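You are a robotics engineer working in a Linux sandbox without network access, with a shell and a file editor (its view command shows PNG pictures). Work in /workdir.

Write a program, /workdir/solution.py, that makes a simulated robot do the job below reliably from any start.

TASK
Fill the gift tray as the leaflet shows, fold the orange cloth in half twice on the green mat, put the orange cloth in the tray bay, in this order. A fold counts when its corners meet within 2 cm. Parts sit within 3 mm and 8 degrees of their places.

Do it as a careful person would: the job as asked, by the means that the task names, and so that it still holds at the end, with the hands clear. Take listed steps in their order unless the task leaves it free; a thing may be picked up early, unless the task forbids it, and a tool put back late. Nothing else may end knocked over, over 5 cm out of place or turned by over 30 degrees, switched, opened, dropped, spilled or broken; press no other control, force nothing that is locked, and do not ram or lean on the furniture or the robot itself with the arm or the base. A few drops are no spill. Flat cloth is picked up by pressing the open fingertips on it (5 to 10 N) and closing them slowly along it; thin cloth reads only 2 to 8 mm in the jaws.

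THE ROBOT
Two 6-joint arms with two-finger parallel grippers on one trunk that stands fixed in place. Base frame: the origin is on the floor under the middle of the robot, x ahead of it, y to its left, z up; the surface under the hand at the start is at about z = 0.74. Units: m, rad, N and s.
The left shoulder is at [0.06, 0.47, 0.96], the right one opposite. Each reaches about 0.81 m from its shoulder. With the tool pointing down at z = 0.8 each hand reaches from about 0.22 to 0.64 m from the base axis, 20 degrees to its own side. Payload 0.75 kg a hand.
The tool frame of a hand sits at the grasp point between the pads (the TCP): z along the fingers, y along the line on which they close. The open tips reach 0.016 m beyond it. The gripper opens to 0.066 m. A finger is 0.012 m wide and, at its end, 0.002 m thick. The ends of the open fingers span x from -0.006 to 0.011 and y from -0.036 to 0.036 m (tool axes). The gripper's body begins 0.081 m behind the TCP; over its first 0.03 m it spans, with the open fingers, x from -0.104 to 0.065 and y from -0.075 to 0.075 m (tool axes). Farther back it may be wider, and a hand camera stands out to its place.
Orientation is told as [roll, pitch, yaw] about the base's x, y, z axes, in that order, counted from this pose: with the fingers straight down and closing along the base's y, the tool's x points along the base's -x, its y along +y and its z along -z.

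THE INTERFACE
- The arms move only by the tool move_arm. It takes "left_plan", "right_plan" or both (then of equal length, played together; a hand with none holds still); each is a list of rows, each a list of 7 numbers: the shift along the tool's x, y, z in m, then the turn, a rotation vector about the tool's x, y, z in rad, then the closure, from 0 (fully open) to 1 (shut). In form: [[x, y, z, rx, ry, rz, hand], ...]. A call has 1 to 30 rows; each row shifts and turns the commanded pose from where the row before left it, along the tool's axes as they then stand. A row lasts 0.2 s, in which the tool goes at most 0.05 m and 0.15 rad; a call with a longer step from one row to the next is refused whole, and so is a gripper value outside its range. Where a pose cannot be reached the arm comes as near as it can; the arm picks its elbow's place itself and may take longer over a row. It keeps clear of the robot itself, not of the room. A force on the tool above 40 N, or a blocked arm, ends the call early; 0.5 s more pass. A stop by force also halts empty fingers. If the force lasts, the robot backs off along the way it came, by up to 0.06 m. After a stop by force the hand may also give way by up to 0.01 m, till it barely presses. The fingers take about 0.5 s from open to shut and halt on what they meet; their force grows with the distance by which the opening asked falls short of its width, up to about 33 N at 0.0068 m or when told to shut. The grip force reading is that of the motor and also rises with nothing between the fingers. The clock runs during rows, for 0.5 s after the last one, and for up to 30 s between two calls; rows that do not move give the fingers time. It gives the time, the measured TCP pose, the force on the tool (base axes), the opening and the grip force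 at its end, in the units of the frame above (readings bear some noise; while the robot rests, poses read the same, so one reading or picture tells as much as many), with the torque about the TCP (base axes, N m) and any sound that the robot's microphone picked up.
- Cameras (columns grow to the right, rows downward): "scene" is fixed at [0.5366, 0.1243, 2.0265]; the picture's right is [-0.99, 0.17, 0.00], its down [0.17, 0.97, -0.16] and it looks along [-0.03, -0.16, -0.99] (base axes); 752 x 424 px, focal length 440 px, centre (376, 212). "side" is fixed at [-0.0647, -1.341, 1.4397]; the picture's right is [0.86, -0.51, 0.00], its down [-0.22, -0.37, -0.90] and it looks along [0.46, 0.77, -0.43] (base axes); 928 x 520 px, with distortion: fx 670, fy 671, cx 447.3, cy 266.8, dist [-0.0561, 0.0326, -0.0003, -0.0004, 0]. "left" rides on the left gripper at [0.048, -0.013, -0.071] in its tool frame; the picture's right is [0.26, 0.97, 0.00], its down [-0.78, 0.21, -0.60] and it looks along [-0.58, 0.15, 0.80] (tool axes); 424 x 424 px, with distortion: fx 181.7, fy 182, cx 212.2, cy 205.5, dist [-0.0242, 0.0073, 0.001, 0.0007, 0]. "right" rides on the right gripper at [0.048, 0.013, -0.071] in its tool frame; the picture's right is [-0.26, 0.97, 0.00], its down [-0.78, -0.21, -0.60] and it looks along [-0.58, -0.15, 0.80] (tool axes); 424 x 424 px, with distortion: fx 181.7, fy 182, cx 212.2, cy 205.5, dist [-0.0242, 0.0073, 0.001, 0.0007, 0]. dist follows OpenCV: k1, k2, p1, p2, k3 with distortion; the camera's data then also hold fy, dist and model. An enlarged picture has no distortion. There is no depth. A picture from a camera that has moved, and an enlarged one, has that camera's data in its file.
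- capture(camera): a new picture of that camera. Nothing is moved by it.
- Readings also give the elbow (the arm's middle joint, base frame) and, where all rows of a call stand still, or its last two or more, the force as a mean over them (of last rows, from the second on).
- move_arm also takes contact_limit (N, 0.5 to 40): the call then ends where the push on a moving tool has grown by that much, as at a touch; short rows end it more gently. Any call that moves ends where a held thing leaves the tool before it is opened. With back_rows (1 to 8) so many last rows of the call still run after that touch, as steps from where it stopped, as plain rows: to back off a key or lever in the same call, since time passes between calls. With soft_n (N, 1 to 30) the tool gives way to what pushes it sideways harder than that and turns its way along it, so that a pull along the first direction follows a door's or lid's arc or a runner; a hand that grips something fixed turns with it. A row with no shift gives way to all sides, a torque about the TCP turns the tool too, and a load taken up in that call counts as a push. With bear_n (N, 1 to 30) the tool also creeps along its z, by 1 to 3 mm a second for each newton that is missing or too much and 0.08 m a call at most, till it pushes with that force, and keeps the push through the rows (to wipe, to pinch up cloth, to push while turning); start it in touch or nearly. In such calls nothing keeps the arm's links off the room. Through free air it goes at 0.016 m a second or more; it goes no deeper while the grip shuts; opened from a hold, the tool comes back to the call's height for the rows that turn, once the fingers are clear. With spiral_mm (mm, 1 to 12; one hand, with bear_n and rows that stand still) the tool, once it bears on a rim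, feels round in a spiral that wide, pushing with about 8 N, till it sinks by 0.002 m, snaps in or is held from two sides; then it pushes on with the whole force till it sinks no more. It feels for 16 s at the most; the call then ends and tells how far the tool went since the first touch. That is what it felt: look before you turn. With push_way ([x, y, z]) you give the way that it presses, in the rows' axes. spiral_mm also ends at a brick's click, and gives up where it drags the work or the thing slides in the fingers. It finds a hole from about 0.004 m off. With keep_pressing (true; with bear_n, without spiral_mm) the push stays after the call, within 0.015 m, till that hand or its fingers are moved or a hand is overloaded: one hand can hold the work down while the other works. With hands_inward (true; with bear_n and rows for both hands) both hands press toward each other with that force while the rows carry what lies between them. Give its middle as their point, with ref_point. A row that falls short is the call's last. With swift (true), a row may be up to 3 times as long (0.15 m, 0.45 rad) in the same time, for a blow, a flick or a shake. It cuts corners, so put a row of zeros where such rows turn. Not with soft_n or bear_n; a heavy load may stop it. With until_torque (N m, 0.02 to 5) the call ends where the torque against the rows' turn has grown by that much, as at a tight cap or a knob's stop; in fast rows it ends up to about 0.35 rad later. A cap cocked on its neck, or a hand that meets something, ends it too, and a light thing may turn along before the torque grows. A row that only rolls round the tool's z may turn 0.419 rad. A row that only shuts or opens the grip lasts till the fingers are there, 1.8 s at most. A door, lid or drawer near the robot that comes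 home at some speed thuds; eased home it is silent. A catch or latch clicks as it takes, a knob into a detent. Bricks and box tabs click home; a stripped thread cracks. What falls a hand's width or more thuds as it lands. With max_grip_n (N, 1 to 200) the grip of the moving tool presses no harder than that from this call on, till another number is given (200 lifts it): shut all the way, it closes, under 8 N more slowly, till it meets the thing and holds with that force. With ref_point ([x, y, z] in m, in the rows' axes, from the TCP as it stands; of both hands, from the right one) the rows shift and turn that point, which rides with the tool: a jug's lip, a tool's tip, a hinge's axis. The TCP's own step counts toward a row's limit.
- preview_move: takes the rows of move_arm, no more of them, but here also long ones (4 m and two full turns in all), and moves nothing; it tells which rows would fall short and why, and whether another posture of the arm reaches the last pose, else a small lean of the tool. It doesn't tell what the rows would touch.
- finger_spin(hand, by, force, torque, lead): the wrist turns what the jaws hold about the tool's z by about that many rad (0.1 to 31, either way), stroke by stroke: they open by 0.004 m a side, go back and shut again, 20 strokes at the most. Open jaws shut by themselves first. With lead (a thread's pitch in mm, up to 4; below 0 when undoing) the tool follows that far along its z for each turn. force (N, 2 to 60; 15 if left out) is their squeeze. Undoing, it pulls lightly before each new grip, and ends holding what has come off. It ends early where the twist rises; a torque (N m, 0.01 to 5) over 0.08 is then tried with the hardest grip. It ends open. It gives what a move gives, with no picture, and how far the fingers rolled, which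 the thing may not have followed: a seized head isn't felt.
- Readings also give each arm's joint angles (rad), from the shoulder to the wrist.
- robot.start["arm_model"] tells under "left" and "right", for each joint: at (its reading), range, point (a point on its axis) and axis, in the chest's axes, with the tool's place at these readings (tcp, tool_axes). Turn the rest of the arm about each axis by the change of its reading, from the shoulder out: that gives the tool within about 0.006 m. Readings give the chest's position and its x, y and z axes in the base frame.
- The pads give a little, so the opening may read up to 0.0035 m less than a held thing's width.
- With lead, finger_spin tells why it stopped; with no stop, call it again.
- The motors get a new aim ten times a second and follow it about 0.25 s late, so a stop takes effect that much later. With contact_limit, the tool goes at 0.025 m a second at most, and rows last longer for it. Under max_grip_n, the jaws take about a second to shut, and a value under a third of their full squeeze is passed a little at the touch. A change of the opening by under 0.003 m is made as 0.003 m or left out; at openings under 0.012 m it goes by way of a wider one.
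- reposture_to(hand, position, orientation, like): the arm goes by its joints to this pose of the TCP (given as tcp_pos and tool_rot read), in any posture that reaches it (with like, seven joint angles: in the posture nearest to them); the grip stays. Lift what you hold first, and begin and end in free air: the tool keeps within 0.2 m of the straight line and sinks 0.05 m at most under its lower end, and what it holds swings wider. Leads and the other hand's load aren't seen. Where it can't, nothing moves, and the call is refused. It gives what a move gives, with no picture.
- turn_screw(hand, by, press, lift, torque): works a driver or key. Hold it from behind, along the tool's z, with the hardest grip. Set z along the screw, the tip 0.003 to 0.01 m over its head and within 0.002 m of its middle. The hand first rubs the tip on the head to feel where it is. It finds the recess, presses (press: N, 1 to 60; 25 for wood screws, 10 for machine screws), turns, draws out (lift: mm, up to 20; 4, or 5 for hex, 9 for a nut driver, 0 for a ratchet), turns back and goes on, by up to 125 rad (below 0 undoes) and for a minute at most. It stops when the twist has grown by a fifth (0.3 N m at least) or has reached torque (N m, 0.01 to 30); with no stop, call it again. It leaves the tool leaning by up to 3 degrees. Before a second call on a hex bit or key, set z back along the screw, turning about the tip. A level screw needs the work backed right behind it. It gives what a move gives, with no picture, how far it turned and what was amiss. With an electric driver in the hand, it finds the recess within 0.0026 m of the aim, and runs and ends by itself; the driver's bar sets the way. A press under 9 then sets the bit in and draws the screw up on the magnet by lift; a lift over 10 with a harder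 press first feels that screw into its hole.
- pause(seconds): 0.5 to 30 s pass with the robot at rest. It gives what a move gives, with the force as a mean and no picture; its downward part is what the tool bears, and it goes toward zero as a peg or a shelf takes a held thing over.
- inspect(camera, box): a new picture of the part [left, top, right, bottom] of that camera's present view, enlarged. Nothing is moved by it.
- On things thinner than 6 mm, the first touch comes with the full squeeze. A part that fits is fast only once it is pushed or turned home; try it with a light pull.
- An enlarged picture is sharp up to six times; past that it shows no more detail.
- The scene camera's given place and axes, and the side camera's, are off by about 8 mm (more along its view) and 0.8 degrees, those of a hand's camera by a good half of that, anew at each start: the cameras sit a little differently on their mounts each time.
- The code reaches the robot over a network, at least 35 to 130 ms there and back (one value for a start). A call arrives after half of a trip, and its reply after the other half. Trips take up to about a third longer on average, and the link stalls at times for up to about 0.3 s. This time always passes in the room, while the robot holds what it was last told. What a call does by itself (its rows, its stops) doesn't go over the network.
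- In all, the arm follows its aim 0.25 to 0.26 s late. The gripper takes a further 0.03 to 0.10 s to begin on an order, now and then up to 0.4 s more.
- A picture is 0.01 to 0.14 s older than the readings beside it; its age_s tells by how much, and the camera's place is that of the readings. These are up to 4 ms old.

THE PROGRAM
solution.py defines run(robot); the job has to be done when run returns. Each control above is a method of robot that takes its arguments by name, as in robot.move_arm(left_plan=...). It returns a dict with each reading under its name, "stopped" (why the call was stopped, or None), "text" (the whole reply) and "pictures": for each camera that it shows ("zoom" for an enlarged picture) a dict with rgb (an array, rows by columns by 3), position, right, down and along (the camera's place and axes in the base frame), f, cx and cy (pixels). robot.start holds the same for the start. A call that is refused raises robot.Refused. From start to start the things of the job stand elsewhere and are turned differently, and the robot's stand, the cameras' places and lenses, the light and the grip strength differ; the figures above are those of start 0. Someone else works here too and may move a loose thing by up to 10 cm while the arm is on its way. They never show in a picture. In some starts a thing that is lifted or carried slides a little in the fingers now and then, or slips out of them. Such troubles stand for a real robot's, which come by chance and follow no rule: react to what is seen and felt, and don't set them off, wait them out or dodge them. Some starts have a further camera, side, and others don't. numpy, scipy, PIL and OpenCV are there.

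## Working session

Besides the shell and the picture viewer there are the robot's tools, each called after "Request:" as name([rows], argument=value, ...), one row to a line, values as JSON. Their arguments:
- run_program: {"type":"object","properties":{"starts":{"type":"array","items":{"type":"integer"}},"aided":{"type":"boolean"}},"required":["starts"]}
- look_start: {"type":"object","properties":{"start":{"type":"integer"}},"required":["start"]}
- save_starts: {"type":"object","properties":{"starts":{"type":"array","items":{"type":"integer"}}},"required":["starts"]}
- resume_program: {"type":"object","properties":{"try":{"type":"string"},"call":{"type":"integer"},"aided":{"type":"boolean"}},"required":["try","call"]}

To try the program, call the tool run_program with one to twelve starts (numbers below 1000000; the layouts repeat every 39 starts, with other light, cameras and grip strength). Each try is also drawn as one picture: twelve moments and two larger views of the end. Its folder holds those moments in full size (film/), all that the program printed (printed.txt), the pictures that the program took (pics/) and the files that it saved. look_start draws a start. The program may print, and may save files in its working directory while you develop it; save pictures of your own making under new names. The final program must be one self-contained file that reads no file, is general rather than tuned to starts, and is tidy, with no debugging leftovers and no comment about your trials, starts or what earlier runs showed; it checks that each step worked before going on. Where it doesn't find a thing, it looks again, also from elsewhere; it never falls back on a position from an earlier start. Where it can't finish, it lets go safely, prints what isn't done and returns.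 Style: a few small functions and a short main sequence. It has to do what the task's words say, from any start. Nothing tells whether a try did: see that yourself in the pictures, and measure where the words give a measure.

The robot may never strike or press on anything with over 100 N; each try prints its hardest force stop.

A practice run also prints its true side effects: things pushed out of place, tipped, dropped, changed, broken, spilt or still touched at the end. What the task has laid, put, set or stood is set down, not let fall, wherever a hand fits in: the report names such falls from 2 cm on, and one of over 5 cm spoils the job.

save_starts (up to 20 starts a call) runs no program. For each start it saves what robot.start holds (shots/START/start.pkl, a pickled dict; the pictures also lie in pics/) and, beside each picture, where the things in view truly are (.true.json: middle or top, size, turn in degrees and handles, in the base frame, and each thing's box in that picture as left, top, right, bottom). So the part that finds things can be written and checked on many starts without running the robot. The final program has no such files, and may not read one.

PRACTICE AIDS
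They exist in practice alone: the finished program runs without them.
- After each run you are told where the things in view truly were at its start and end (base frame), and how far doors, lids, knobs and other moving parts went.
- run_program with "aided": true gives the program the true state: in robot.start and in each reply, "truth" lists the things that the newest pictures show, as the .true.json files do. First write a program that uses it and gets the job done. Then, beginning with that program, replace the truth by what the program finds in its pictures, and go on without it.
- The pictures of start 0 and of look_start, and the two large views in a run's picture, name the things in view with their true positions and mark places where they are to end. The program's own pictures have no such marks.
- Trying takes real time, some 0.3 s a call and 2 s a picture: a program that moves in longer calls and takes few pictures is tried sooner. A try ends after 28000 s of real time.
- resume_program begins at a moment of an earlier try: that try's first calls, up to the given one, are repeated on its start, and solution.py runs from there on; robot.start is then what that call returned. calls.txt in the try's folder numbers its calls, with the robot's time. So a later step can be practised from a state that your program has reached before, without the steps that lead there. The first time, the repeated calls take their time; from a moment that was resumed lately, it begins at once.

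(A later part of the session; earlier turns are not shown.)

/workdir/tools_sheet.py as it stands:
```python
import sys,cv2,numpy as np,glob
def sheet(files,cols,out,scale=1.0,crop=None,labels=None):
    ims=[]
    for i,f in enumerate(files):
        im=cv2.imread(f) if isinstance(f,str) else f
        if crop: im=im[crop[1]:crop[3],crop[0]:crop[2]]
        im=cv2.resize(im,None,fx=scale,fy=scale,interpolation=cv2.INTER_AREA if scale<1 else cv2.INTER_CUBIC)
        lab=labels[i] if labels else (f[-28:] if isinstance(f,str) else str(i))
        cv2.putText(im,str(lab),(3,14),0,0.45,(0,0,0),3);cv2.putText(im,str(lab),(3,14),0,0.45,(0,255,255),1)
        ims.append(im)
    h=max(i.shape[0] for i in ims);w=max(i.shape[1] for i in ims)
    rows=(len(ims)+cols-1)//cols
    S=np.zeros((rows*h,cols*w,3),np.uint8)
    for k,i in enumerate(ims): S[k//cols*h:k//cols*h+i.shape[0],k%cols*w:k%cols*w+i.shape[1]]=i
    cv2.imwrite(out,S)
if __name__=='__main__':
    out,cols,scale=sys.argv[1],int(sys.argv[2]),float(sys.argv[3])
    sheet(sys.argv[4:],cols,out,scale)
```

```bash
cd /workdir && cat src/d_bench.py src/e_parts.py dbg.py y3.py mk.sh rs.sh lg.sh
```

```text
# ---------------------------------------------------------------- the table and all that is on it

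PARKED = {"left": tool_pose((0.25, 0.45, 1.0), -30 * DEG), "right": tool_pose((0.24, -0.62, 1.02))}
ON_TABLE = [0.05, 0.05, 1e-4, 1e-3, 1e-3]


class Trouble(Exception):
    """A step that could not be done."""


class Bench:
    """The robot, what it believes, and its ways of looking."""

    def __init__(self, robot):
        self.robot, self.belief = robot, Belief()
        self.left, self.right = self.arms = [Arm(robot, self.belief, side) for side in ("left", "right")]
        self.overhead = Overhead(robot, self.belief)
        self.tray, self.mat = Tray(), Oblong("mat", PALE, 0)
        self.parts = {name: Part(name) for name in PROFILES}
        self.leaflet = None
        for arm in self.arms:
            Fit(self.belief, View(robot.start["pictures"][arm.side]), arm, [arm.fingers]).keep()

    def where(self, body):
        return body.pose(self.belief)

    def known(self):
        return [part for part in self.parts.values() if part.seat is not None]

    def park(self, *arms):
        together({arm: shifted(arm.true(), UP * max(TABLE + 0.17 - arm.tip()[2], 0)) for arm in arms}, step=0.045)
        together({arm: PARKED[arm.side] for arm in arms}, step=0.045)

    def from_above(self, low, high, step, level=TABLE):
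        """An enlarged overhead view of this stretch of the table, and its chart."""
        camera = self.overhead.pose(self.belief)
        corners = [(x, y, level) for x in (low[0], high[0]) for y in (low[1], high[1])]
        view = self.overhead.look(box_round(self.overhead.first, camera, corners))
        return view, Chart(view, camera, low, high, step, level)

    def survey(self):
        """Finds the tray, the mat, the leaflet and the loose parts from above."""
        view = self.overhead.look()
        chart = Chart(view, self.overhead.pose(self.belief), (0.15, -0.85), (1.0, 0.85), 0.004)
        lining = chart.largest(is_crimson(chart.rgb), 0.036, 0.012)
        green = chart.largest(is_green(chart.rgb), 0.02)
        if min(len(lining), len(green)) < 200:
            raise Trouble("the tray and the mat were not found")
        if "mat" not in self.belief:
            self.belief.reset("mat", rectangle_round(green), [0.05, 0.05, 0.1, 0.02, 0.02])
        if "tray" not in self.belief or Fit(self.belief, view, self.overhead, [self.tray]).support[self.tray] < 0.45:
            self.belief.reset("tray", rectangle_round(lining)[:3], [0.05, 0.05, 0.1])
        Fit(self.belief, view, self.overhead, [self.tray, self.mat], [self.tray], search=0).keep()
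        self.find_leaflet(chart)
        if any(part.carrier is None for part in self.parts.values()):
            y = self.belief["tray"][1]
            self.find_parts(self.overhead, *self.from_above((0.19, y - 0.15), (0.75, y + 0.42), 0.0015))

    def find_leaflet(self, chart):
        """Notes the near edge of the leaflet's foot as x for each y."""
        on_mat = (abs(carry(np.linalg.inv(self.where(self.mat)), chart.points)[..., :2]) < 0.96).all(-1)
        pale = np.linalg.norm(chart.tints() - TINTS["candle"], axis=-1) < 0.3
        card = chart.largest(pale & on_mat & (chart.points[..., 0] > self.belief["tray"][0] + 0.18), 0.02, 0.03)
        ys = np.arange(-0.9, 0.9, 0.01)
        self.leaflet = ys, np.array([card[abs(card[:, 1] - y) < 0.03, 0].min(initial=1.0) for y in ys])

    def find_parts(self, camera, view, chart):
        loose = [part for part in self.parts.values() if part.carrier is None]
        found = spot_parts(chart, loose, [self.where(p)[:3, 3] for p in self.known() if p.carrier is not None])
        for part in loose:
            part.seat = None
        for part, point in found.items():
            in_bay = (abs(carry(inv(self.where(self.tray)), point)[:2] - (BAY_X, 0)) < TRAY_Y).all()
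            part.put(self.belief, None, pose(point + UP * FLOOR * in_bay), ON_TABLE)
        bodies = self.known() + [self.tray]
        Fit(self.belief, view, camera, bodies + [self.mat], bodies, search=0).keep()

    def sight(self, arm, bodies=None):
        """Looks through the hand's camera and refines all that it sees. Gives the bodies that are not as believed."""
        view = arm.look()
        solid = [self.tray, arm.fingers] + self.known()
        bodies = (solid if bodies is None else bodies) + [self.mat]
        fit = Fit(self.belief, view, arm, bodies, solid)
        amiss = [b for b in bodies if fit.counts[b] > 15 and fit.support[b] < 0.35 and b not in (self.mat, arm.fingers)]
        if amiss:
            fit = Fit(self.belief, view, arm, [b for b in bodies if b not in amiss], solid)
        fit.keep()
        self.last = view, fit
        return amiss


# ---------------------------------------------------------------- picking and placing

# How far above each part's foot the fingertips take it, and its width there.
GRIPS = {"stand": (0.019, 0.026), "blue jar": (0.020, 0.036), "green jar": (0.020, 0.036), "bell": (0.056, 0.0134),
         "candlestick": (0.031, 0.026), "candle": (0.025, 0.020), "stick": (0.018, 0.012)}
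PLATFORM_X = 0.176
IN_HAND = np.array([0.0015, 0.0007, 0.0015, 1 * DEG, 2 * DEG])
IN_PLACE = np.array([0.001, 0.001, 0.001, 1 * DEG, 1 * DEG])
ORDER = ["stand", "blue jar", "candlestick", "green jar", "bell", "stick", "candle"]


def hand_points(opening):
    """Points on the fingers, the gripper's body and the camera, in the tool's frame."""
    levels = [-0.081, -0.045, -0.028, -0.015, 0.017]
    points = [(x, side * (opening / 2 + y), z) for z in np.linspace(-0.081, 0.017, 15) for side in (-1, 1)
              for x in np.linspace(np.interp(z, levels, [-0.026, -0.023, -0.017, -0.0125, -0.004]),
                                   np.interp(z, levels, [0.026, 0.025, 0.019, 0.015, 0.01]), 3)
              for y in np.linspace(0, np.interp(z, levels, [0.042, 0.042, 0.031, 0.015, 0.002]), 3)]
    points += [(x, y, -0.081) for x in np.linspace(-0.104, 0.065, 11) for y in np.linspace(-0.075, 0.075, 10)]
    points += [(-0.13, y, z) for y in (-0.04, 0, 0.04) for z in (-0.11, -0.16)]
    points += [(x, y, -0.06) for x in (0.035, 0.055, 0.07) for y in (-0.035, 0, 0.035)]
    return np.array(points)


def clearance(bench, points, spared=()):
    """How far the points are from the robot's platform, the leaflet, the tray and the parts."""
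    x, y, height = (points - UP * TABLE).T
    beside = abs(carry(inv(bench.where(bench.tray)), points)[:, :2]) - (TRAY_X, TRAY_Y)
    gaps = [x - PLATFORM_X + 0.01, (np.interp(y, *bench.leaflet) + 0.5 * height - x) * 0.9 - 0.005]
    if bench.tray not in spared:
        gaps.append(np.maximum(beside.max(1), (height - RIM) * 2))
    for part in bench.known():
        if part not in spared:
            way = points - bench.where(part)[:3, 3]
            widest = np.maximum.accumulate(part.radii[::-1])[::-1]
            out = np.hypot(way[:, 0], way[:, 1]) - np.interp(way[:, 2], part.heights, widest)
            gaps.append(np.where(way[:, 2] > part.height, np.hypot(np.maximum(out, 0), way[:, 2] - part.height), out))
    return np.min(gaps)


def ease(bench, T, opening, spared):
    """How well the right hand can work at this pose: room round it, less what strains the arm. Under 0 is bad."""
    arm = bench.right
    q = arm.solve(T, arm.comfortable(T))
    strain = max(arm.stretch(shifted(T, UP * 0.04)) - 0.57, 0) + max(25 * DEG - q[4], 0) * 0.05
    strain += max(abs(q[5]) - 155 * DEG, 0) * 0.05 + np.linalg.norm((arm.forward(q)[0] - T)[:3, 3])
    return min(clearance(bench, carry(T, hand_points(opening)), spared), 0.014) - strain * 0.7


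def home_of(bench, part):
    """What the part goes into, its seat there, and how deep the hole is."""
    if part.name in WELLS:
        return bench.tray, pose((WELL_X, WELLS[part.name][0], WELL_FLOOR)), RIM - WELL_FLOOR
    name, height = SOCKETS[part.name]
    return bench.parts[name], pose(UP * height), bench.parts[name].height - height


def placing_yaw(bench, part, tilt):
    """The best way to face when setting the part in its place, and its merit."""
    holder, seat, _ = home_of(bench, part)
    (height, width), foot = GRIPS[part.name], (bench.where(holder) @ seat)[:3, 3]
    inward = -np.sign(foot[1] - bench.belief["tray"][1])
    merits = {yaw: ease(bench, tip_pose(foot + UP * height, yaw, tilt), width + 0.01, (part, holder))
              + 0.001 * inward * np.sin(yaw) for yaw in np.arange(-105, 106, 15) * DEG}
    return max(merits.items(), key=lambda item: item[1])


def plan_grasp(bench, part):
    """The yaw and tilt with the most room for the fingers, both at the part and at its place."""
    height, width = GRIPS[part.name]
    point, merits = bench.where(part)[:3, 3] + UP * height, {}
    for tilt in np.array([0, -10, 10, 18, 26, 34]) * DEG:
        later, there = placing_yaw(bench, part, tilt)
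        for yaw in np.arange(-120, 151, 15) * DEG:
            here = ease(bench, tip_pose(point, yaw, tilt), width + 0.016, (part,))
            merits[yaw, tilt] = min(here, there) + 0.3 * (here + there) - 0.006 * abs(tilt) - 0.0004 * abs(yaw - later)
    return max(merits, key=merits.get)


def travel(bench, goal, part=None, closure=None):
    """Takes the right hand up, across and down to goal. A held part goes no higher than it needs to."""
    arm, start = bench.right, bench.right.true()
    points = hand_points(JAWS if part is None else arm.opening)
    if part is not None:
        points = np.vstack([points, carry(inv(start) @ bench.where(part), circle(part.radius, 0, 12))])
    for level in TABLE + np.arange(0.11 if part is None else 0.04, 0.2, 0.01):
        a, b = (shifted(T, UP * max(level - (T @ TIP)[2, 3], 0)) for T in (start, goal))
        if min(clearance(bench, carry(T, points), (part,)) for T in between(a, b, 0.015)[1:] or [b]) > 0.014:
            break
    return arm.follow(between(start, a, 0.02) + between(a, b, 0.04) + between(b, goal, 0.02), closure)


def all_is_well(bench, part):
    """Looks through the right hand's camera. Tells whether the part, the tray and what is loose are as believed."""
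    amiss = bench.sight(bench.right)
    if part in amiss and part.carrier is bench.right.fingers and holds(bench.right, part):
        bench.belief.loosen(part.name, IN_HAND * (2, 1, 4, 1, 5))
        amiss = bench.sight(bench.right)
    return not any(body in (part, bench.tray) or body.carrier is None for body in amiss)


def holds(arm, part):
    return 0.008 < arm.opening < 2 * part.radius + 0.002


def home_in(bench, part, goal, within, tries=4):
    """Looks and corrects till the fingertips are over the pose that goal() gives."""
    for left in range(tries, -1, -1):
        if not all_is_well(bench, part):
            return False
        if not left or np.linalg.norm((bench.right.tip() - (goal() @ TIP)[:3, 3])[:2]) < within:
            return True
        bench.right.come_down(goal())


def pick(bench, part):
    """Takes the part from the table. Tells whether it is in the fingers."""
    arm, (height, width) = bench.right, GRIPS[part.name]
    yaw, tilt = plan_grasp(bench, part)

    def above(level):
        return tip_pose(bench.where(part)[:3, 3] + UP * level, yaw, tilt)

    travel(bench, above(part.height + 0.05), closure=1 - (width + 0.016) / JAWS)
    if not all_is_well(bench, part):
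        return False
    arm.go(above(part.height + 0.005), step=0.015)
    if not home_in(bench, part, lambda: above(part.height + 0.005), 0.002):
        return False
    arm.go(above(height), step=0.008)
    if not home_in(bench, part, lambda: above(height), 0.0016, 3):
        return False
    arm.work_jaws(width - 0.004, 5)
    arm.work_jaws(0, 2)
    if abs(arm.opening - width) > 0.0045:
        arm.work_jaws(width + 0.016)
        return False
    seat = inv(arm.true()) @ pose(bench.where(part)[:3, 3], UP * yaw)
    seat[1, 3] = 0
    part.put(bench.belief, arm.fingers, seat, IN_HAND)
    return True


def place(bench, part):
    """Sets the held part into its place. Tells whether it was let go there."""
    arm, (holder, seat, depth) = bench.right, home_of(bench, part)
    yaw, _ = placing_yaw(bench, part, stance(arm.true())[4])

    def above(level):
        foot = (bench.where(holder) @ seat)[:3, 3] + UP * level
        return pose(foot, UP * yaw) @ inv(bench.where(part)) @ arm.true()

    travel(bench, above(depth + 0.025), part)
    bench.belief.loosen(part.name, IN_HAND)
    if not (holds(arm, part) and all_is_well(bench, part)):
        return False
    for _ in range(4):
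        arm.go(above(depth + 0.006), step=0.008)
        if not (home_in(bench, part, lambda: above(depth + 0.006), 0.001) and holds(arm, part)):
            return False
        arm.follow([above(depth + 0.018)] * 2 + [above(z) for z in np.linspace(depth + 0.012, -0.001, 6)])
        bench.belief.loosen(part.name, IN_HAND)
        bench.sight(arm)
        off = (inv(bench.where(holder) @ seat) @ bench.where(part))[:3, 3]
        log("down", part.name, (off / MM).round(1), arm.force)
        if off[2] < 0.005:
            arm.work_jaws(GRIPS[part.name][1] + 0.011, 4)
            part.put(bench.belief, holder, seat, IN_PLACE)
            arm.go(shifted(arm.true(), UP * (part.height - GRIPS[part.name][0] + 0.02)), step=0.01)
            return True
    return False


def set_part(bench, part):
    """Gets one part into its place, looking afresh whenever something is not as believed."""
    arm = bench.right
    for _ in range(7):
        if part.seat is not None and (part.carrier is arm.fingers or pick(bench, part)) and place(bench, part):
            if part not in bench.sight(arm):
                return
        log("again", part.name, arm.opening)
        if part.carrier is not arm.fingers or not holds(arm, part):
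            part.carrier = None
        bench.park(arm)
        bench.survey()
    raise Trouble(f"the {part.name} is not in its place")


def fill_tray(bench):
    for name in ORDER:
        set_part(bench, bench.parts[name])


import pickle,time
np.set_printoptions(suppress=True,linewidth=200)
NAMES={'incense stand':'stand','blue powder jar':'blue jar','brass bell':'bell','green powder jar':'green jar','brass candlestick':'candlestick','white candle':'candle','stubby incense stick':'stick'}
def draw(view,fit,scale=1):
    im=cv2.resize(view.rgb[:,:,::-1],None,fx=scale,fy=scale,interpolation=cv2.INTER_CUBIC)
    ok=getattr(fit,'on_edge',np.zeros(len(fit.outline.pixels),bool))
    for u,o in zip(fit.outline.pixels,ok): cv2.circle(im,tuple(((u*scale-.5)*16).astype(int)),12,(255,255,0) if o else (255,0,255),-1,cv2.LINE_AA,4)
    return im
class Counted:
    def __init__(s,robot,start=None,n=0): s._r=robot;s.start=start or robot.start;s.n=n;s.Refused=robot.Refused;s.truth={t['name']:t for t in robot.start.get('truth',[])}
    def __getattr__(s,k):
        if k.startswith('__'): raise AttributeError(k)
        f=getattr(s._r,k)
        def g(**kw):
            s.n+=1;r=f(**kw);s.truth.update({t['name']:t for t in r.get('truth',[])})
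            if r.get('stopped'): log('STOP',r['stopped'][:200])
            return r
        return g
    def __getstate__(s): return dict(n=s.n)
    def __setstate__(s,d): s.__dict__.update(d)
LOG=open('log.txt','w');ROBOT=None
def log(*a): print(ROBOT.n,*a,file=LOG,flush=True)
def nm(b): return getattr(b,'name',None) or (b.keys[0] if b.keys else 'fing')
_sight=Bench.sight
def sight(s,arm,*a,**k):
    before=arm.true();out=_sight(s,arm,*a,**k);v,F=s.last;d=six(inv(before)@arm.true());s.last=None
    cv2.imwrite('fit%03d.jpg'%ROBOT.n,draw(v,F,1.5))
    log('sight',arm.side[0],' '.join('%s%.1f(%d)'%(nm(b)[:7],F.support[b],F.counts[b]) for b in F.support if F.counts[b]),'d',(d[:3]*1e3).round(1),(d[3:]/DEG).round(1),'tip',(arm.tip()*1e3).round(1),'AMISS '+str([nm(b) for b in out]) if out else '')
    return out
Bench.sight=sight
def cp(bench,tag=''):
    """state for a resumed try"""
    import copy
    first=bench.overhead.first;slim=copy.copy(first);slim.rgb=slim.smooth=None;bench.overhead.first=slim
    reps=[a.__dict__.pop('reply',None) for a in bench.arms]
    import io
    class P(pickle.Pickler):
        def persistent_id(s,o): return o.__name__ if isinstance(o,type) and o.__name__ in globals() and globals()[o.__name__] is o and o.__module__==Bench.__module__ else None
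        def reducer_override(s,o):
            if type(o).__module__==Bench.__module__ and not isinstance(o,type):
                return (type(o).__new__ if False else __import__('copyreg')._reconstructor,(type(o),dict if isinstance(o,dict) else object,{} if isinstance(o,dict) else None),dict(n=o.n) if isinstance(o,Counted) else o.__dict__,None,iter(o.items()) if isinstance(o,dict) else None)
            return NotImplemented
    with open('cp_%d.pkl'%ROBOT.n,'wb') as f: P(f).dump(bench)
    bench.overhead.first=first;log('checkpoint',tag)
    for a,r in zip(bench.arms,reps): a.reply=r
def begin(robot):
    global ROBOT
    if 'CP' not in globals():
        ROBOT=Counted(robot);return Bench(ROBOT)
    import base64,zlib,io
    class U(pickle.Unpickler):
        def persistent_load(s,k): return globals()[k]
    bench=U(io.BytesIO(zlib.decompress(base64.b64decode(CP)))).load();ROBOT=bench.robot
    ROBOT.__init__(robot,n=ROBOT.n);return bench
def run(robot):
    b=begin(robot);b.park(*b.arms);b.survey()
    x,y=b.belief['tray'][:2]
    for p,yaw,tilt in(((.32,y,.93),0,10),((.38,y+.17,.9),60,0)):
        b.right.go(tool_pose(p,yaw*DEG,tilt*DEG),step=.045);b.sight(b.right)
    try:
        for name in ORDER: cp(b,name);set_part(b,b.parts[name])
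    except Trouble as e: print(e)
    b.park(b.right);cp(b,'filled');b.from_above((x,y-.13),(x+.2,y+.13),.01)
    LOG.close();print(''.join(l[:110].rstrip()+'\n' for l in open('log.txt') if 'STOP' in l or 'again' in l),ROBOT.n)
#!/bin/bash
# usage: [CP=runs/NNN_startS/cp_N.pkl] ./mk.sh files...   (debug build)
cat src/[a-y]_*.py dbg.py "$@" > solution.py
[ -n "$CP" ] && python3 -c "import zlib,base64;print('CP=',repr(base64.b64encode(zlib.compress(open('$CP','rb').read()))))" >> solution.py
python3 -m py_compile solution.py
#!/bin/bash
# usage: ./rs.sh runs/NNN_startS/cp_N.pkl 'python statements' [extra files]
printf 'def run(robot):\n    b=begin(robot);l,r=b.arms\n    %s\n' "$2" > xr.py
CP=$1 ./mk.sh "${@:3}" xr.py
#!/bin/bash
# lg.sh START|- FROM TO
d=$(ls -d runs/*_start${1/-/*} | tail -1); awk -v a=$2 -v b=$3 '$1>=a && $1<=b' $d/log.txt | cut -c1-${4:-220}
```

```bash
cd /workdir && ./lg.sh 26 46 68; python3 fs.py 26 450 3 57; cat fs.py sp.py
```

```text
47 sight r tray0.9(159) fing0.9(113) stand1.0(78) blue ja1.0(105) mat1.0(46) d [ 1.  -1.2 -0.1] [-0.2 -0.   0.1] tip [ 562.  -385.3  785.3] 
49 sight r tray0.9(170) fing0.9(113) stand1.0(70) blue ja1.0(105) mat1.0(45) d [ 1.4 -1.4 -0.1] [-0.1 -0.   0. ] tip [ 563.2 -381.9  787.8] 
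51 sight r tray0.9(147) fing0.8(108) stand1.0(99) blue ja1.0(67) mat1.0(46) d [ 1.4 -1.3  0.4] [-0.1  0.   0.1] tip [ 562.1 -384.2  767.9] 
51 down blue jar [-0.6 -0.9  0.5] [2.1 1.  4.2]
54 sight r tray0.9(217) fing1.0(159) stand1.0(60) blue ja1.0(57) mat1.0(55) d [ 1.1 -1.8  0.3] [-0.  -0.1  0.1] tip [ 561.3 -384.2  813.7] 
54 checkpoint candlestick
57 sight r fing1.0(162) bell0.9(75) candles0.8(73) candle1.0(64) mat1.0(69) d [-1.8 -1.4 -1.1] [ 0.1 -0.4  0. ] tip [ 434.  -144.8  837.9] AMISS ['green jar']
57 again candlestick 0.0423
63 sight r fing0.9(162) green j0.5(33) bell0.9(78) candles0.8(75) candle1.0(68) mat1.0(67) d [-1.3 -1.9 -0.7] [-0.1 -0.2  0.2] tip [ 430.9 -142.   834.3] 
65 sight r fing1.0(162) bell0.8(25) candles0.9(94) candle1.0(91) mat1.0(40) d [-1.6 -1.3  0.3] [-0.1 -0.1 -0. ] tip [ 431.  -142.9  791.7] AMISS ['green jar']
65 again candlestick 0.0423
import sys
from tools_sheet import *
# fs.py START|- HEIGHT COLS n n n ... (fit pictures; p12 = pics/012_*)
d=sorted(glob.glob('runs/*_start'+sys.argv[1].replace('-','*')) if '_' not in sys.argv[1] else glob.glob('runs/'+sys.argv[1]))[-1];h=int(sys.argv[2]);fs=[]
for a in sys.argv[4:]:
    if ':' in a:
        lo,hi=map(int,a.split(':'));fs+=[f for f in sorted(glob.glob(d+'/*.jpg'),key=lambda f:f[-7:]) if lo<=int(f[-7:-4])<=hi]
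    elif a[0]=='p': fs+=glob.glob(d+'/pics/%03d_*.png'%int(a[1:]))
    elif a[0]=='z': fs+=[sorted(glob.glob(d+'/pics/*zoom.png'))[int(a[1:])]]
    else: fs+=glob.glob(d+'/*%03d.jpg'%int(a))
ims=[]
for f in fs:
    i=cv2.imread(f);k=min(h/i.shape[0],1.45*h/i.shape[1]);ims.append(cv2.resize(i,None,fx=k,fy=k,interpolation=cv2.INTER_AREA))
sheet(ims,int(sys.argv[3]),'tmp/a.png',1,labels=[f.split('/')[-1][:-4] for f in fs])
import sys
from tools_sheet import *
run=sys.argv[1];h=int(sys.argv[2]);cols=int(sys.argv[3]);pat=sys.argv[4];sel=sys.argv[5] if len(sys.argv)>5 else ':'
if run=='-': run=sorted(glob.glob('runs/*'))[-1][5:8]
fs=[]
for d in sorted(glob.glob(f'runs/{run}*')):
    z=sorted(f for p in pat.split('+') for f in glob.glob(d+f'/pics/*{p}.png')+glob.glob(d+f'/{p}*.png'))
    fs+=[z[i] for i in eval(sel) if -len(z)<=i<len(z)] if ',' in sel else eval('z[%s]'%sel)
ims=[]
for f in fs:
    i=cv2.imread(f);k=min(h/i.shape[0],1.45*h/i.shape[1]);ims.append(cv2.resize(i,None,fx=k,fy=k,interpolation=cv2.INTER_AREA))
sheet(ims,cols,'tmp/a.png',1,labels=[f[14:].replace('/pics','').replace('.png','') for f in fs]);print(len(fs))
```

View /workdir/tmp/a.png

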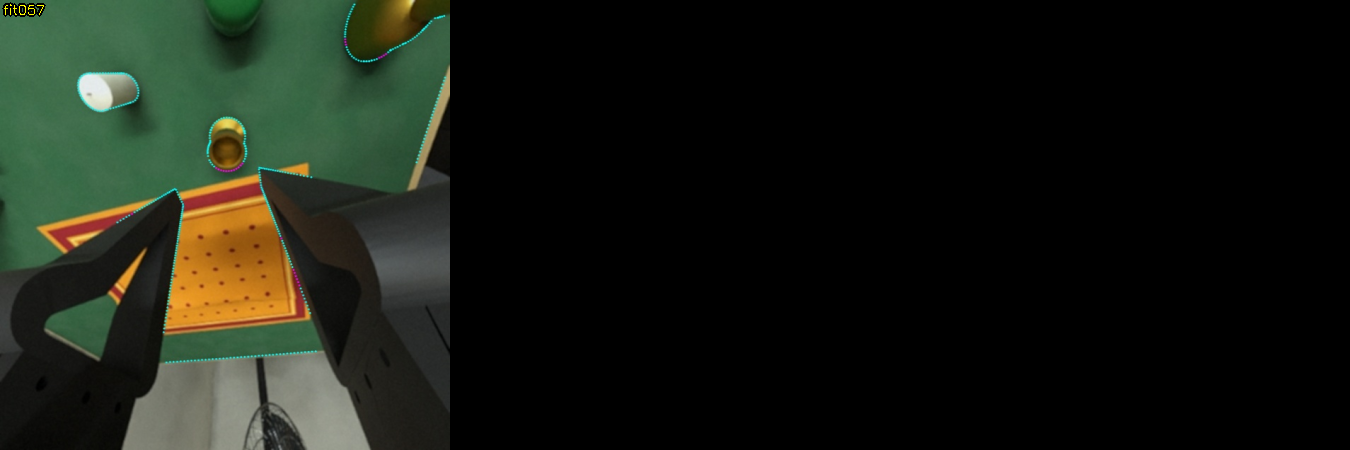

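```bash
cd /workdir && ls old/src1; cat xbase.py x27.py x28.py x29.py
```

```text
a_geom.py
b_arm.py
c_chart.py

LAYOUTS=[[0.4, 0.147], [0.484, 0.206], [0.407, 0.073], [0.448, 0.125], [0.451, 0.258], [0.451, 0.092], [0.452, 0.245], [0.491, 0.099], [0.426, 0.134], [0.429, 0.229], [0.398, 0.139], [0.433, 0.137], [0.423, 0.176], [0.431, 0.154], [0.413, 0.159], [0.448, 0.077], [0.434, 0.256], [0.441, 0.24], [0.438, 0.14], [0.402, 0.143], [0.436, 0.045], [0.483, 0.07], [0.458, 0.154], [0.424, 0.258], [0.406, 0.128], [0.396, 0.109], [0.529, 0.063], [0.486, 0.018], [0.423, 0.163], [0.423, 0.166], [0.439, 0.009], [0.408, 0.159], [0.452, 0.218], [0.42, 0.234], [0.406, 0.141], [0.467, 0.124], [0.47, 0.129], [0.453, 0.147], [0.429, 0.117]]

import time,pickle
np.set_printoptions(suppress=True,linewidth=200)
NAMES={'incense stand':'stand','blue powder jar':'blue jar','brass bell':'bell','green powder jar':'green jar','brass candlestick':'candlestick','white candle':'candle','stubby incense stick':'stick'}
def draw(view,fit,scale=1):
    im=cv2.resize(view.rgb[:,:,::-1],None,fx=scale,fy=scale,interpolation=cv2.INTER_CUBIC)
    ok=getattr(fit,'on_edge',np.zeros(len(fit.outline.pixels),bool))
    for u,o in zip(fit.outline.pixels,ok): cv2.circle(im,tuple(((u*scale-.5)*16).astype(int)),12,(255,255,0) if o else (255,0,255),-1,cv2.LINE_AA,4)
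    return im
class Counted:
    def __init__(s,robot,start=None,n=0): s._r=robot;s.start=start or robot.start;s.n=n;s.Refused=robot.Refused
    def __getattr__(s,k):
        f=getattr(s._r,k)
        def g(**kw):
            s.n+=1;return f(**kw)
        return g
def slim(st):
    out={k:v for k,v in st.items() if k!='pictures'}
    out['pictures']={c:{**p,'rgb':p['rgb'].shape} for c,p in st['pictures'].items()}
    return out
def resumed(robot):
    import base64,zlib
    d=pickle.loads(zlib.decompress(base64.b64decode(CP)));st=d['start']
    for p in st['pictures'].values(): p['rgb']=np.zeros(p['rgb'],np.uint8)
    x=X(Counted(robot,st,d['n']),False)
    x.b.update(d['b']);x.b.slots,x.b.cov=d['slots'],d['cov'];x.v=d['v']
    for a in(x.l,x.r): a.__dict__.update(d[a.side])
    return x
class X:
    def cp(s,tag=''):
        d=dict(start=slim(s.robot.start),n=s.robot.n,b=dict(s.b),slots=s.b.slots,cov=s.b.cov,v=s.v)
        for a in(s.l,s.r): d[a.side]={k:getattr(a,k) for k in('q','aim','slack','closure','opening')}
        pickle.dump(d,open('cp_%d.pkl'%s.robot.n,'wb'));print('checkpoint',tag,s.robot.n)
    def __init__(s,robot,fresh=True):
        if fresh: robot=Counted(robot)
        s.v={};s.robot=robot;s.b=Belief();s.l,s.r=Arm(robot,s.b,'left'),Arm(robot,s.b,'right');s.top=Overhead(robot,s.b)
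        s.T=T={t['name']:t for t in robot.start['truth']};s.n=0
        c=T['orange cloth'];s.C=C=np.array(c['own_corners']);s.id=int(np.argmin(np.linalg.norm(np.array(LAYOUTS)-c['centre'][:2],axis=1)))
        u=(C[2]+C[3]-C[0]-C[1])/2;v=(C[0]+C[3]-C[1]-C[2])/2
        s.b.reset('cloth',[*C.mean(0)[:2],np.arctan2(u[1],u[0]),np.linalg.norm(u)/2,np.linalg.norm(v)/2],[.0005,.0005,.002,.001,.001])
        s.b.reset('mat',[*T['green mat']['top'][:2],0,.34,.54],[.0005,.0005,.001,.001,.001])
        s.b.reset('tray',[*T['red-lined gift tray']['centre'][:2],0],[.0004,.0004,.001])
        s.cloth,s.mat,s.tray=Oblong('cloth',WARM,.001),Oblong('mat',PALE,0),Tray()
        for a in(s.l,s.r)*fresh:
            f=Fingers(a);F=Fit(s.b,View(robot.start['pictures'][a.side]),a,[f]);F.keep()
    def calib(s,a,bodies=None,quiet=False):
        v=a.look();f=Fingers(a);before=a.true()
        F=Fit(s.b,v,a,bodies or [s.cloth,s.mat,s.tray],[f,s.tray]);F.keep();d=six(inv(before)@a.true())
        quiet or print(' calib',a.side,' '.join('%.1f(%d)'%(F.support[x],F.counts[x]) for x in F.support),'moved',(d[:3]*1e3).round(1),(d[3:]/DEG).round(2),'J',(s.b[a.keys[0]]/DEG).round(1))
        s.n+=1;cv2.imwrite('fit%02d.png'%s.n,draw(v,F))
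    def truth(s,tag='',side=True):
        r=s.robot.capture(camera='scene');c=[t for t in r['truth'] if t['name']=='orange cloth'][0];s.C=np.array(c['own_corners'])
        tag and print(tag,' '.join('%d,%d,%d'%tuple(p) for p in ((s.C-[0,0,.74])*1000).round()),'top %d'%((c['top_z']-.74)*1000),'open',c['lies_open'])
        return s.C
    def zoom(s,cam,P,r):
        v=View(s.robot.start['pictures'][cam]);P=np.array(P)
        s.robot.inspect(camera=cam,box=[int(x) for x in box_round(v,v.stated,P+r*np.array([(1,1,0),(1,-1,0),(-1,1,0),(-1,-1,0),(0,0,.7)]))])
    def show(s,a,tag,goal=None):
        T=a.true();e='' if goal is None else 'miss %s %s'%(((T[:3,3]-goal[:3,3])*1e3).round(1),(six(inv(goal)@T)[3:]/DEG).round(1))
        print(tag,a.side[0],'t=%.0f'%a.reply['time_s'],e or T[:3,3].round(3),'Fz',a.force[2],'w',a.opening,a.reply[a.side+'_gripper_force'],(a.reply['stopped'] or '')[:70])
XS,YS=.45,.02
LAY2=[(0,.158),(.05,.125),(.115,.07),(.17,.02),(.19,.006)]
def grip2(x):
    l,r=x.l,x.r;topcal(x);C=x.truth();u,v,yaw=axes(C);c=C.mean(0);c[2]=TABLE
    g=leaned(l,c+v*.02,yaw-90*DEG);l.go(shifted(g,UP*.09));x.calib(l,quiet=True)
    tuck(x,{l:g},.05,.008);park(x);C=x.truth();C[:,2]=TABLE
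    A,B=extent(topmap(x,c),C.mean(0),v)
    G={l:leaned(l,A-v*.022,yaw-90*DEG),r:leaned(r,B+v*.022,yaw+90*DEG)}
    pressed(x,G,.042,2);x.v['ins']=(A-tip(l))@v+(tip(r)-B)@v;x.cp('pinched')
def hang2(x,taut=-.003,way=LAY2,skew=0):
    P=Pair(x);P.half=(.34-x.v['ins'])/2+taut
    turn=90*DEG;n=np.array([1.,0,0]);s0=np.array([XS,YS,0])-n*way[-1][0]
    P.go((P.c,P.ang,.06,0),(P.c*.5+s0*.5,P.ang,.19,0),(s0,turn,.19,0),step=.025)
    lay(P,s0,n,turn,way);edges(x,'   laid');x.v['ends']=[tip(x.l),tip(x.r)];x.v['sw']=(0,0,.006,0)
def fin_pose(x,an,dr,h,ld):
    A,B=(np.r_[p[:2],TABLE] for p in x.v['ends']);O=(A+B)/2;R=np.linalg.norm(A-B)/2;rr=np.sqrt((R+dr)**2-(h-.008)**2)
    return toward(x.r,O+rr*np.array([-np.sin(an),-np.cos(an),0])+UP*h,90*DEG-an-ld)
def sw4(x,*ways,tag=True):
    a=x.r;path=[]
    for w in ways:
        w=np.array([w[0]*DEG,w[1]*MM,w[2]*MM,w[3]*DEG]);s=np.array(x.v['sw'])
        k=int(max(np.linalg.norm((w-s)[:3]*(.145,1,1))/.011,abs(w[0]+w[3]-s[0]-s[3])/.09))+1
        path+=[fin_pose(x,*(s+(w-s)*t)) for t in np.linspace(0,1,k+1)[1:]]
        x.v['sw']=tuple(w)
    a.play(a.rows(path,1))
    if a.reply['stopped']: print(a.reply['stopped'][:100])
    if tag: rep(x,str(ways[-1]))
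def rep(x,tag,a=None):
    C=x.truth();d=(C-C[3])*1e3
    print(tag,'bottom %d,%d'%tuple(C[3,:2]*1e3),' '.join('(%d,%d,%d)'%(*d[i].round(),) for i in (0,1,2)),'max',round(1e3*max(np.linalg.norm(a-b) for a in C for b in C)))
def hang3(x,xs=.47,ys=.15,taut=-.003,way=LAY2):
    P=Pair(x);P.half=(.34-x.v['ins'])/2+taut
    turn=90*DEG;n=np.array([1.,0,0]);s0=np.array([xs,ys,0])-n*way[-1][0]
    P.go((P.c,P.ang,.06,0),(P.c*.5+s0*.5,P.ang,.19,0),(s0,turn,.19,0),step=.025)
    lay(P,s0,n,turn,way);edges(x,'   laid');x.v['ends']=[tip(x.l),tip(x.r)]
    G=[x.l,x.r];close(G,.7,2);both_go({a:shifted(a.true(),UP*.08) for a in G})
    x.r.go(tool_pose([.55,-.3,1.05],60*DEG),step=.04);pairs(x,'released');x.cp('released')
def repinch(x,w0=.036,h=.007,dx=0,pic=True):
    B=np.r_[x.v['ends'][1][:2],TABLE];pic and x.zoom('side',B+[-.03,0,0],.05)
    light(x,{x.l:leaned(x.l,B+[dx,0,0],-90*DEG,15*DEG)},w0,h);pairs(x,'repinched');pic and x.zoom('side',B+[-.03,0,0],.05);x.cp('repinched')
def sail(x,*ways):
    B=np.r_[x.v['ends'][1][:2],0]
    for w in ways:
        lpath(x,[B+np.array(w)*MM]);pairs(x,str(w));x.zoom('side',B+[-.08,.06,.78],.13)
def pairs(x,tag):
    C=x.truth();f=lambda v:'(%d,%d,%d)'%tuple((v*1e3).round())
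    print(tag,'L',f(tip(x.l)-UP*TABLE),'right pair',f((C[1]+C[2])/2-UP*TABLE),f(C[1]-C[2]),'left pair',f((C[0]+C[3])/2-UP*TABLE),f(C[0]-C[3]),ws([x.l,x.r]))
def lpath(x,ways,yaw=-90*DEG,least=15*DEG):
    a=x.l;p=tip(a);path=[]
    for q in ways:
        q=np.array(q,float)+UP*TABLE
        path+=[leaned(a,p+(q-p)*t,yaw,least) for t in np.linspace(0,1,int(np.linalg.norm(q-p)/.012)+2)[1:]];p=q
    a.play(a.rows(path,a.closure))
def peek(x,a,P,r):
    v=View(x.robot.start['pictures'][a.side]);a.look(box_round(v,a.pose(x.b),np.array(P)+r*np.array([(1,1,-.5),(1,-1,-.5),(-1,1,-.5),(-1,-1,-.5),(0,0,1)])))
def low_finger(p,w,roll,yaw=0,tilt=0):
    return tool_pose(p,yaw,tilt,roll)@inv(pose((.0035,-w/2,TIPS)))
def scoop(x,w=.066,roll=52*DEG,entry=.042,ex=.024,ey=.022,h=.003,rise=.01,pic=True):
    r=x.r;C=x.truth();c=(C[1]+C[2])/2;c[2]=TABLE+h;g=1-w/JAWS
    at=lambda dx,dy,dz=0,w=w:low_finger(c+[dx,dy,dz],w,roll)
    r.go(at(entry,-.08,.06),g,step=.04);x.calib(r,[x.mat,x.tray],quiet=True)
    r.go(at(entry,-.065,.012),step=.015);r.go(at(entry,-.055),step=.005);pic and r.look([86,86,338,338])
    r.go(at(entry,ey-.005),step=.008);pairs(x,'under');pic and r.look([86,86,338,338]);r.go(at(ex,ey-.005),step=.008);pairs(x,'slid')
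    ts=np.linspace(0,1,11)[1:];r.play(r.rows([at(ex,ey-.005+.005*t,rise*t,w*(1-t)) for t in ts]+[at(ex,ey,rise,0)]*2,np.r_[1-w*(1-ts)/JAWS,1,1]));pairs(x,'shut');x.show(r,'shut',at(ex,ey,rise,0));pic and r.look([106,106,318,318]);x.cp('scooped')
def glide(goals,step=.015,turn=.09):
    """tips go straight, turning evenly"""
    S={a:a.true()@TIP for a in goals};E={a:g@TIP for a,g in goals.items()}
    rv={a:Rotation.from_matrix(E[a][:3,:3]@S[a][:3,:3].T).as_rotvec() for a in goals}
    n=int(max(max(np.linalg.norm((E[a]-S[a])[:3,3])/step,np.linalg.norm(rv[a])/turn) for a in goals))+1
    def at(a,t):
        T=pose(rotvec=rv[a]*t)@S[a];T[:3,3]=S[a][:3,3]+(E[a]-S[a])[:3,3]*t;return T@inv(TIP)
    s=together({a:[at(a,t) for t in np.linspace(0,1,n+1)[1:]] for a in goals})
    if s: print('STOPPED',s[:150])
def two(x,c,h,half,lean=35*DEG,roll=0,ang=90*DEG):
    d=np.array([np.cos(ang),np.sin(ang),0]);c=np.r_[c[:2],TABLE+h]
    return {a:pose(c+s*half*d)@pose(rotvec=d*roll)@tool_pose((0,0,0),ang-np.pi*(s>0),lean)@inv(TIP) for a,s in((x.l,1),(x.r,-1))}
def hoist(x,pic=True):
    l,r=x.l,x.r;half=np.linalg.norm(tip(l)-tip(r))/2;x.v['half']=half;print('span',round(2e3*half))
    c=np.array([.40,.05,0]);G=two(x,(tip(l)+tip(r))/2+[0,.02,0],.17,half,ang=45*DEG)
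    G[l]=pose(G[l][:3,3])@G[l]*0+tip_pose((G[l]@TIP)[:3,3]+UP*.02,-90*DEG,25*DEG);G[r]=shifted(G[r],-UP*.02)
    glide(G);pairs(x,'half up');pic and x.zoom('side',c+UP*.85,.17)
    glide(two(x,c,.36,half));pairs(x,'hung');pic and x.zoom('side',c+UP*.92,.2);pic and l.look();x.cp('hung2')
def four(x,tag):
    C=x.truth();d=(C-C[3])*1e3
    print(tag,'C3 %d,%d,%d'%tuple((C[3]-UP*TABLE)*1e3),' '.join('C%d(%d,%d,%d)'%(i,*d[i].round()) for i in (0,1,2)),'max',round(1e3*max(np.linalg.norm(a-b) for a in C for b in C)))
def js(x): return ' '.join(str(np.round(a.q[3:]/DEG).astype(int)) for a in (x.l,x.r))
def slay(x,x0=.46,yc=0,roll=20,grow=.005,knee=(.185,.165),end=.034,pic=True):
    l,r=x.l,x.r;half=x.v['half']+grow;G=[l,r]
    def to(*ws):
        for s,h,ro,dy in ws: glide(two(x,[x0-s,yc+dy],h,half,roll=ro*DEG),step=.012)
    to((-.02,.33,0,0),(.0,.29,0,0),(.11,.24,0,0),(*knee,0,0));four(x,'knee');pic and x.zoom('side',[x0-.08,yc,.8],.14);x.cp('knee')
    C=x.C;b=(C[0]+C[3])/2;ear=(C[1]+C[2])/2-tip(r);dy=b[1]-(yc-half+ear[1]);s=x0-b[0];print('ear',(ear*1e3).round(),'s,dy',round(s*1e3),round(dy*1e3),js(x))
    to((s+.10,.125,roll/3,dy/2),(s+.055,.07,roll*2/3,dy),(s+end,.014,roll,dy));four(x,'laid');print(js(x),[round(a.stretch(a.true()),2) for a in G]);pic and x.zoom('side',[x0-.08,yc,.76],.12);x.cp('laid2')
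    close(G,.75,2);both_go({a:shifted(a.true(),UP*.06+[.01,0,0]) for a in G});both_go({l:tool_pose([.3,.35,1],-60*DEG),r:tool_pose([.28,-.4,1.0],60*DEG)},step=.04);four(x,'FOLD2');x.zoom('side',[x0-.09,yc,.75],.11);x.zoom('scene',[x0-.09,yc,.74],.12);x.cp('fold2')
def take_loop(x,inside=.04,w=.054,h=-.002,pic=True,c0=(.38,0,0)):
    r=x.r;P=topmap(x,np.array(c0),.15);y0,y1=np.percentile(P[:,1],[2,98]);py=(y0+y1)/2;xe=np.percentile(P[abs(P[:,1]-py)<.01,0],.3);print('loop',round(xe,3),round(py,3),round(y1-y0,3))
    at=lambda w,z:leaned(r,[xe+inside-w/2,py,TABLE+z],90*DEG)
    r.go(at(w,.1),1-w/JAWS,step=.04);x.calib(r,[x.mat,x.tray],quiet=True);r.go(at(w,.015),step=.015);r.go(at(w,h),step=.004);four(x,'pinned');pic and x.zoom('side',[xe+.05,py-.05,.75],.09)
    ws_=np.linspace(w,0,13)[1:];r.play(r.rows([at(k,h) for k in ws_]+[at(0,h)]*2,np.r_[1-ws_/JAWS,1,1]));four(x,'shut');x.show(r,'shut',at(0,h));pic and x.zoom('side',[xe+.05,py-.05,.75],.09);x.cp('loop held')
def to_bay(x,pic=True,drag=.02):
    r=x.r;p=tip(r)*(1,1,0);C=x.truth();L=C[:,0].mean()-p[0];print('L',round(L,3));bay=np.r_[x.b['tray'][:2]+(BAY_X,0),0]
    path_to(r,[p+[.01,0,.05],p+[.05,0,L],p+[L*.7,0,L+.04],p+[L*.7,0,L+.11]],90*DEG);four(x,'hung');pic and x.zoom('side',tip(r)-UP*.06,.1)
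    e=bay+[.07,0,FLOOR]
    path_to(r,[e+[0,0,L+.11]],90*DEG,.025);path_to(r,[e+[drag,0,L+.01],e+[drag-.02,0,L-.02],e+[-L*.55,0,L*.5],e+[-L*.9,0,.02],e+[-L,0,.008]],90*DEG);four(x,'laid');pic and x.zoom('side',bay+UP*.76,.12)
    close([r],.6,2);r.go(shifted(r.true(),UP*.1));r.go(tool_pose([.3,-.1,1.05],60*DEG));four(x,'BAY');x.zoom('side',bay+UP*.76,.12);print('centre off',((x.C.mean(0)-bay)*1e3).round())
def rp(p,roll,pitch,yaw=0):
    return pose(p)@pose(rotvec=(roll*DEG,0,0))@pose(rotvec=(0,-pitch*DEG,0))@tool_pose((0,0,0),yaw*DEG)@inv(TIP)
def repinch2(x,w0=.036,h=.007,pic=False):
    l=x.l;B=np.r_[x.v['ends'][1][:2],TABLE]
    glide({l:rp(B+[0,.1,.1],-10,0,0)},.04);glide({l:rp(B+UP*.09,-20,0,90)},.04)
    light(x,{l:rp(B,-20,0,90)},w0,h);pairs(x,'repinched');x.v['depth']=tip(l)[0]-(x.C[1,0]+x.C[2,0])/2
    glide({l:rp(B+[-.025,.01,.08],-20,0,90)},.012);pairs(x,'sail');x.cp('sail')
def flipy(x,ex=.024,top=(-.135,.155),pic=True,xl=.42,**kw):
    l,r=x.l,x.r;span=x.v['depth']-ex+.008;print('span',round(span,3),'now',np.linalg.norm(tip(l)-tip(r)).round(3))
    def to(y,h,rr,rl=-45,pr=30,yl=0,xl=xl,dh=0):
        glide({l:rp([xl,y,TABLE+h+dh],rl,0,yl),r:rp([xl-np.sqrt(span**2-dh**2),y,TABLE+h],rr,pr)},.012)
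    y0=tip(r)[1]
    to(y0-.015,.065,28,-35,-3,65,dh=.04)
    to((y0+top[0])/2,.12,8,-42,8,30,dh=.02);to(*top,-2,-45,22);four(x,'top');print(js(x),[round(a.stretch(a.true()),2) for a in(l,r)]);pic and x.zoom('side',[xl-.06,top[0]+.07,.8],.13);x.cp('top')
    finish_flip(x,ex,pic=pic,**kw)
def finish_flip(x,ex=.024,end=(.036,.02),roll=-20,pic=True):
    l,r=x.l,x.r;span=x.v['depth']-ex+.008
    def to(y,h,rr,xl): glide({l:rp([xl,y,TABLE+h],-42,0,0),r:rp([xl-span,y,TABLE+h],rr,30)},.012)
    def aim():
        C=x.truth();b=(C[0]+C[3])/2;ear=(C[1]+C[2])/2-tip(r);return b[0]-ear[0]+span,b[1]
    xl,ye=aim();to(ye-.14,.145,0,xl);to(ye-.09,.11,roll*.6,xl);four(x,'low');xl,ye=aim()
    to(ye-end[0]-.015,.06,roll,xl);to(ye-end[0],end[1],roll,xl);four(x,'laid');print(js(x),[round(a.stretch(a.true()),2) for a in(l,r)]);pic and r.look();x.cp('laid2')
    close([l,r],.75,2);both_go({a:shifted(a.true(),UP*.06+[0,.02,0]) for a in(l,r)});glide({l:rp([.3,.35,1],0,0,-30)},.04);glide({r:rp([.28,-.4,1.0],0,0,30)},.04);four(x,'FOLD2');x.zoom('side',[xl-.06,ye-.08,.75],.11);x.cp('fold2')
def loop_y(x,inside=.035,w=.05,h=-.002,pic=True,c0=(.39,-.03,0),t=.5):
    r=x.r;P=topmap(x,np.array(c0),.15);x0,x1=np.percentile(P[:,0],[2,98]);px=x0+(x1-x0)*t;ye=np.percentile(P[abs(P[:,0]-px)<.01,1],.3);print('loop',round(px,3),round(ye,3),round(x1-x0,3))
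    at=lambda w,z:rp([px,ye+inside-w/2,TABLE+z],0,10)
    r.go(at(w,.1),1-w/JAWS,step=.04);x.calib(r,[x.mat,x.tray],quiet=True);r.go(at(w,.015),step=.015);r.go(at(w,h),step=.004);four(x,'pinned')
    ws_=np.linspace(w,0,13)[1:];r.play(r.rows([at(k,h) for k in ws_]+[at(0,h)]*2,np.r_[1-ws_/JAWS,1,1]));four(x,'shut');x.show(r,'shut',at(0,h));pic and r.look();x.cp('loop held')
def drag(x,H=.05,D=.07):
    r=x.r;p=tip(r)*(1,1,0)+UP*TABLE
    glide({r:rp(p+[0,.005,H],0,10)},.012);four(x,'lifted');glide({r:rp(p+[0,-D+.02,H],0,10)},.012);four(x,'dragged');x.zoom('side',p+[0,0,.02],.11);glide({r:rp(p+[0,-D,.006],0,10)},.012);four(x,'down')
    close([r],.6,2);r.go(shifted(r.true(),UP*.1));glide({r:rp([.28,-.4,1.0],0,0,30)},.04);four(x,'END');x.zoom('side',p+[0,0,.01],.11)

_rows=Arm.rows
def rows_checked(a,path,closures):
    q=a.q;low=9
    for T in path: q=a.solve(T,q);low=min(low,q[4])
    if low<15*DEG or abs(q[[3,5]]).max()>165*DEG: print('WRIST',a.side,round(low/DEG),np.round(q/DEG))
    return _rows(a,path,closures)
Arm.rows=rows_checked
```

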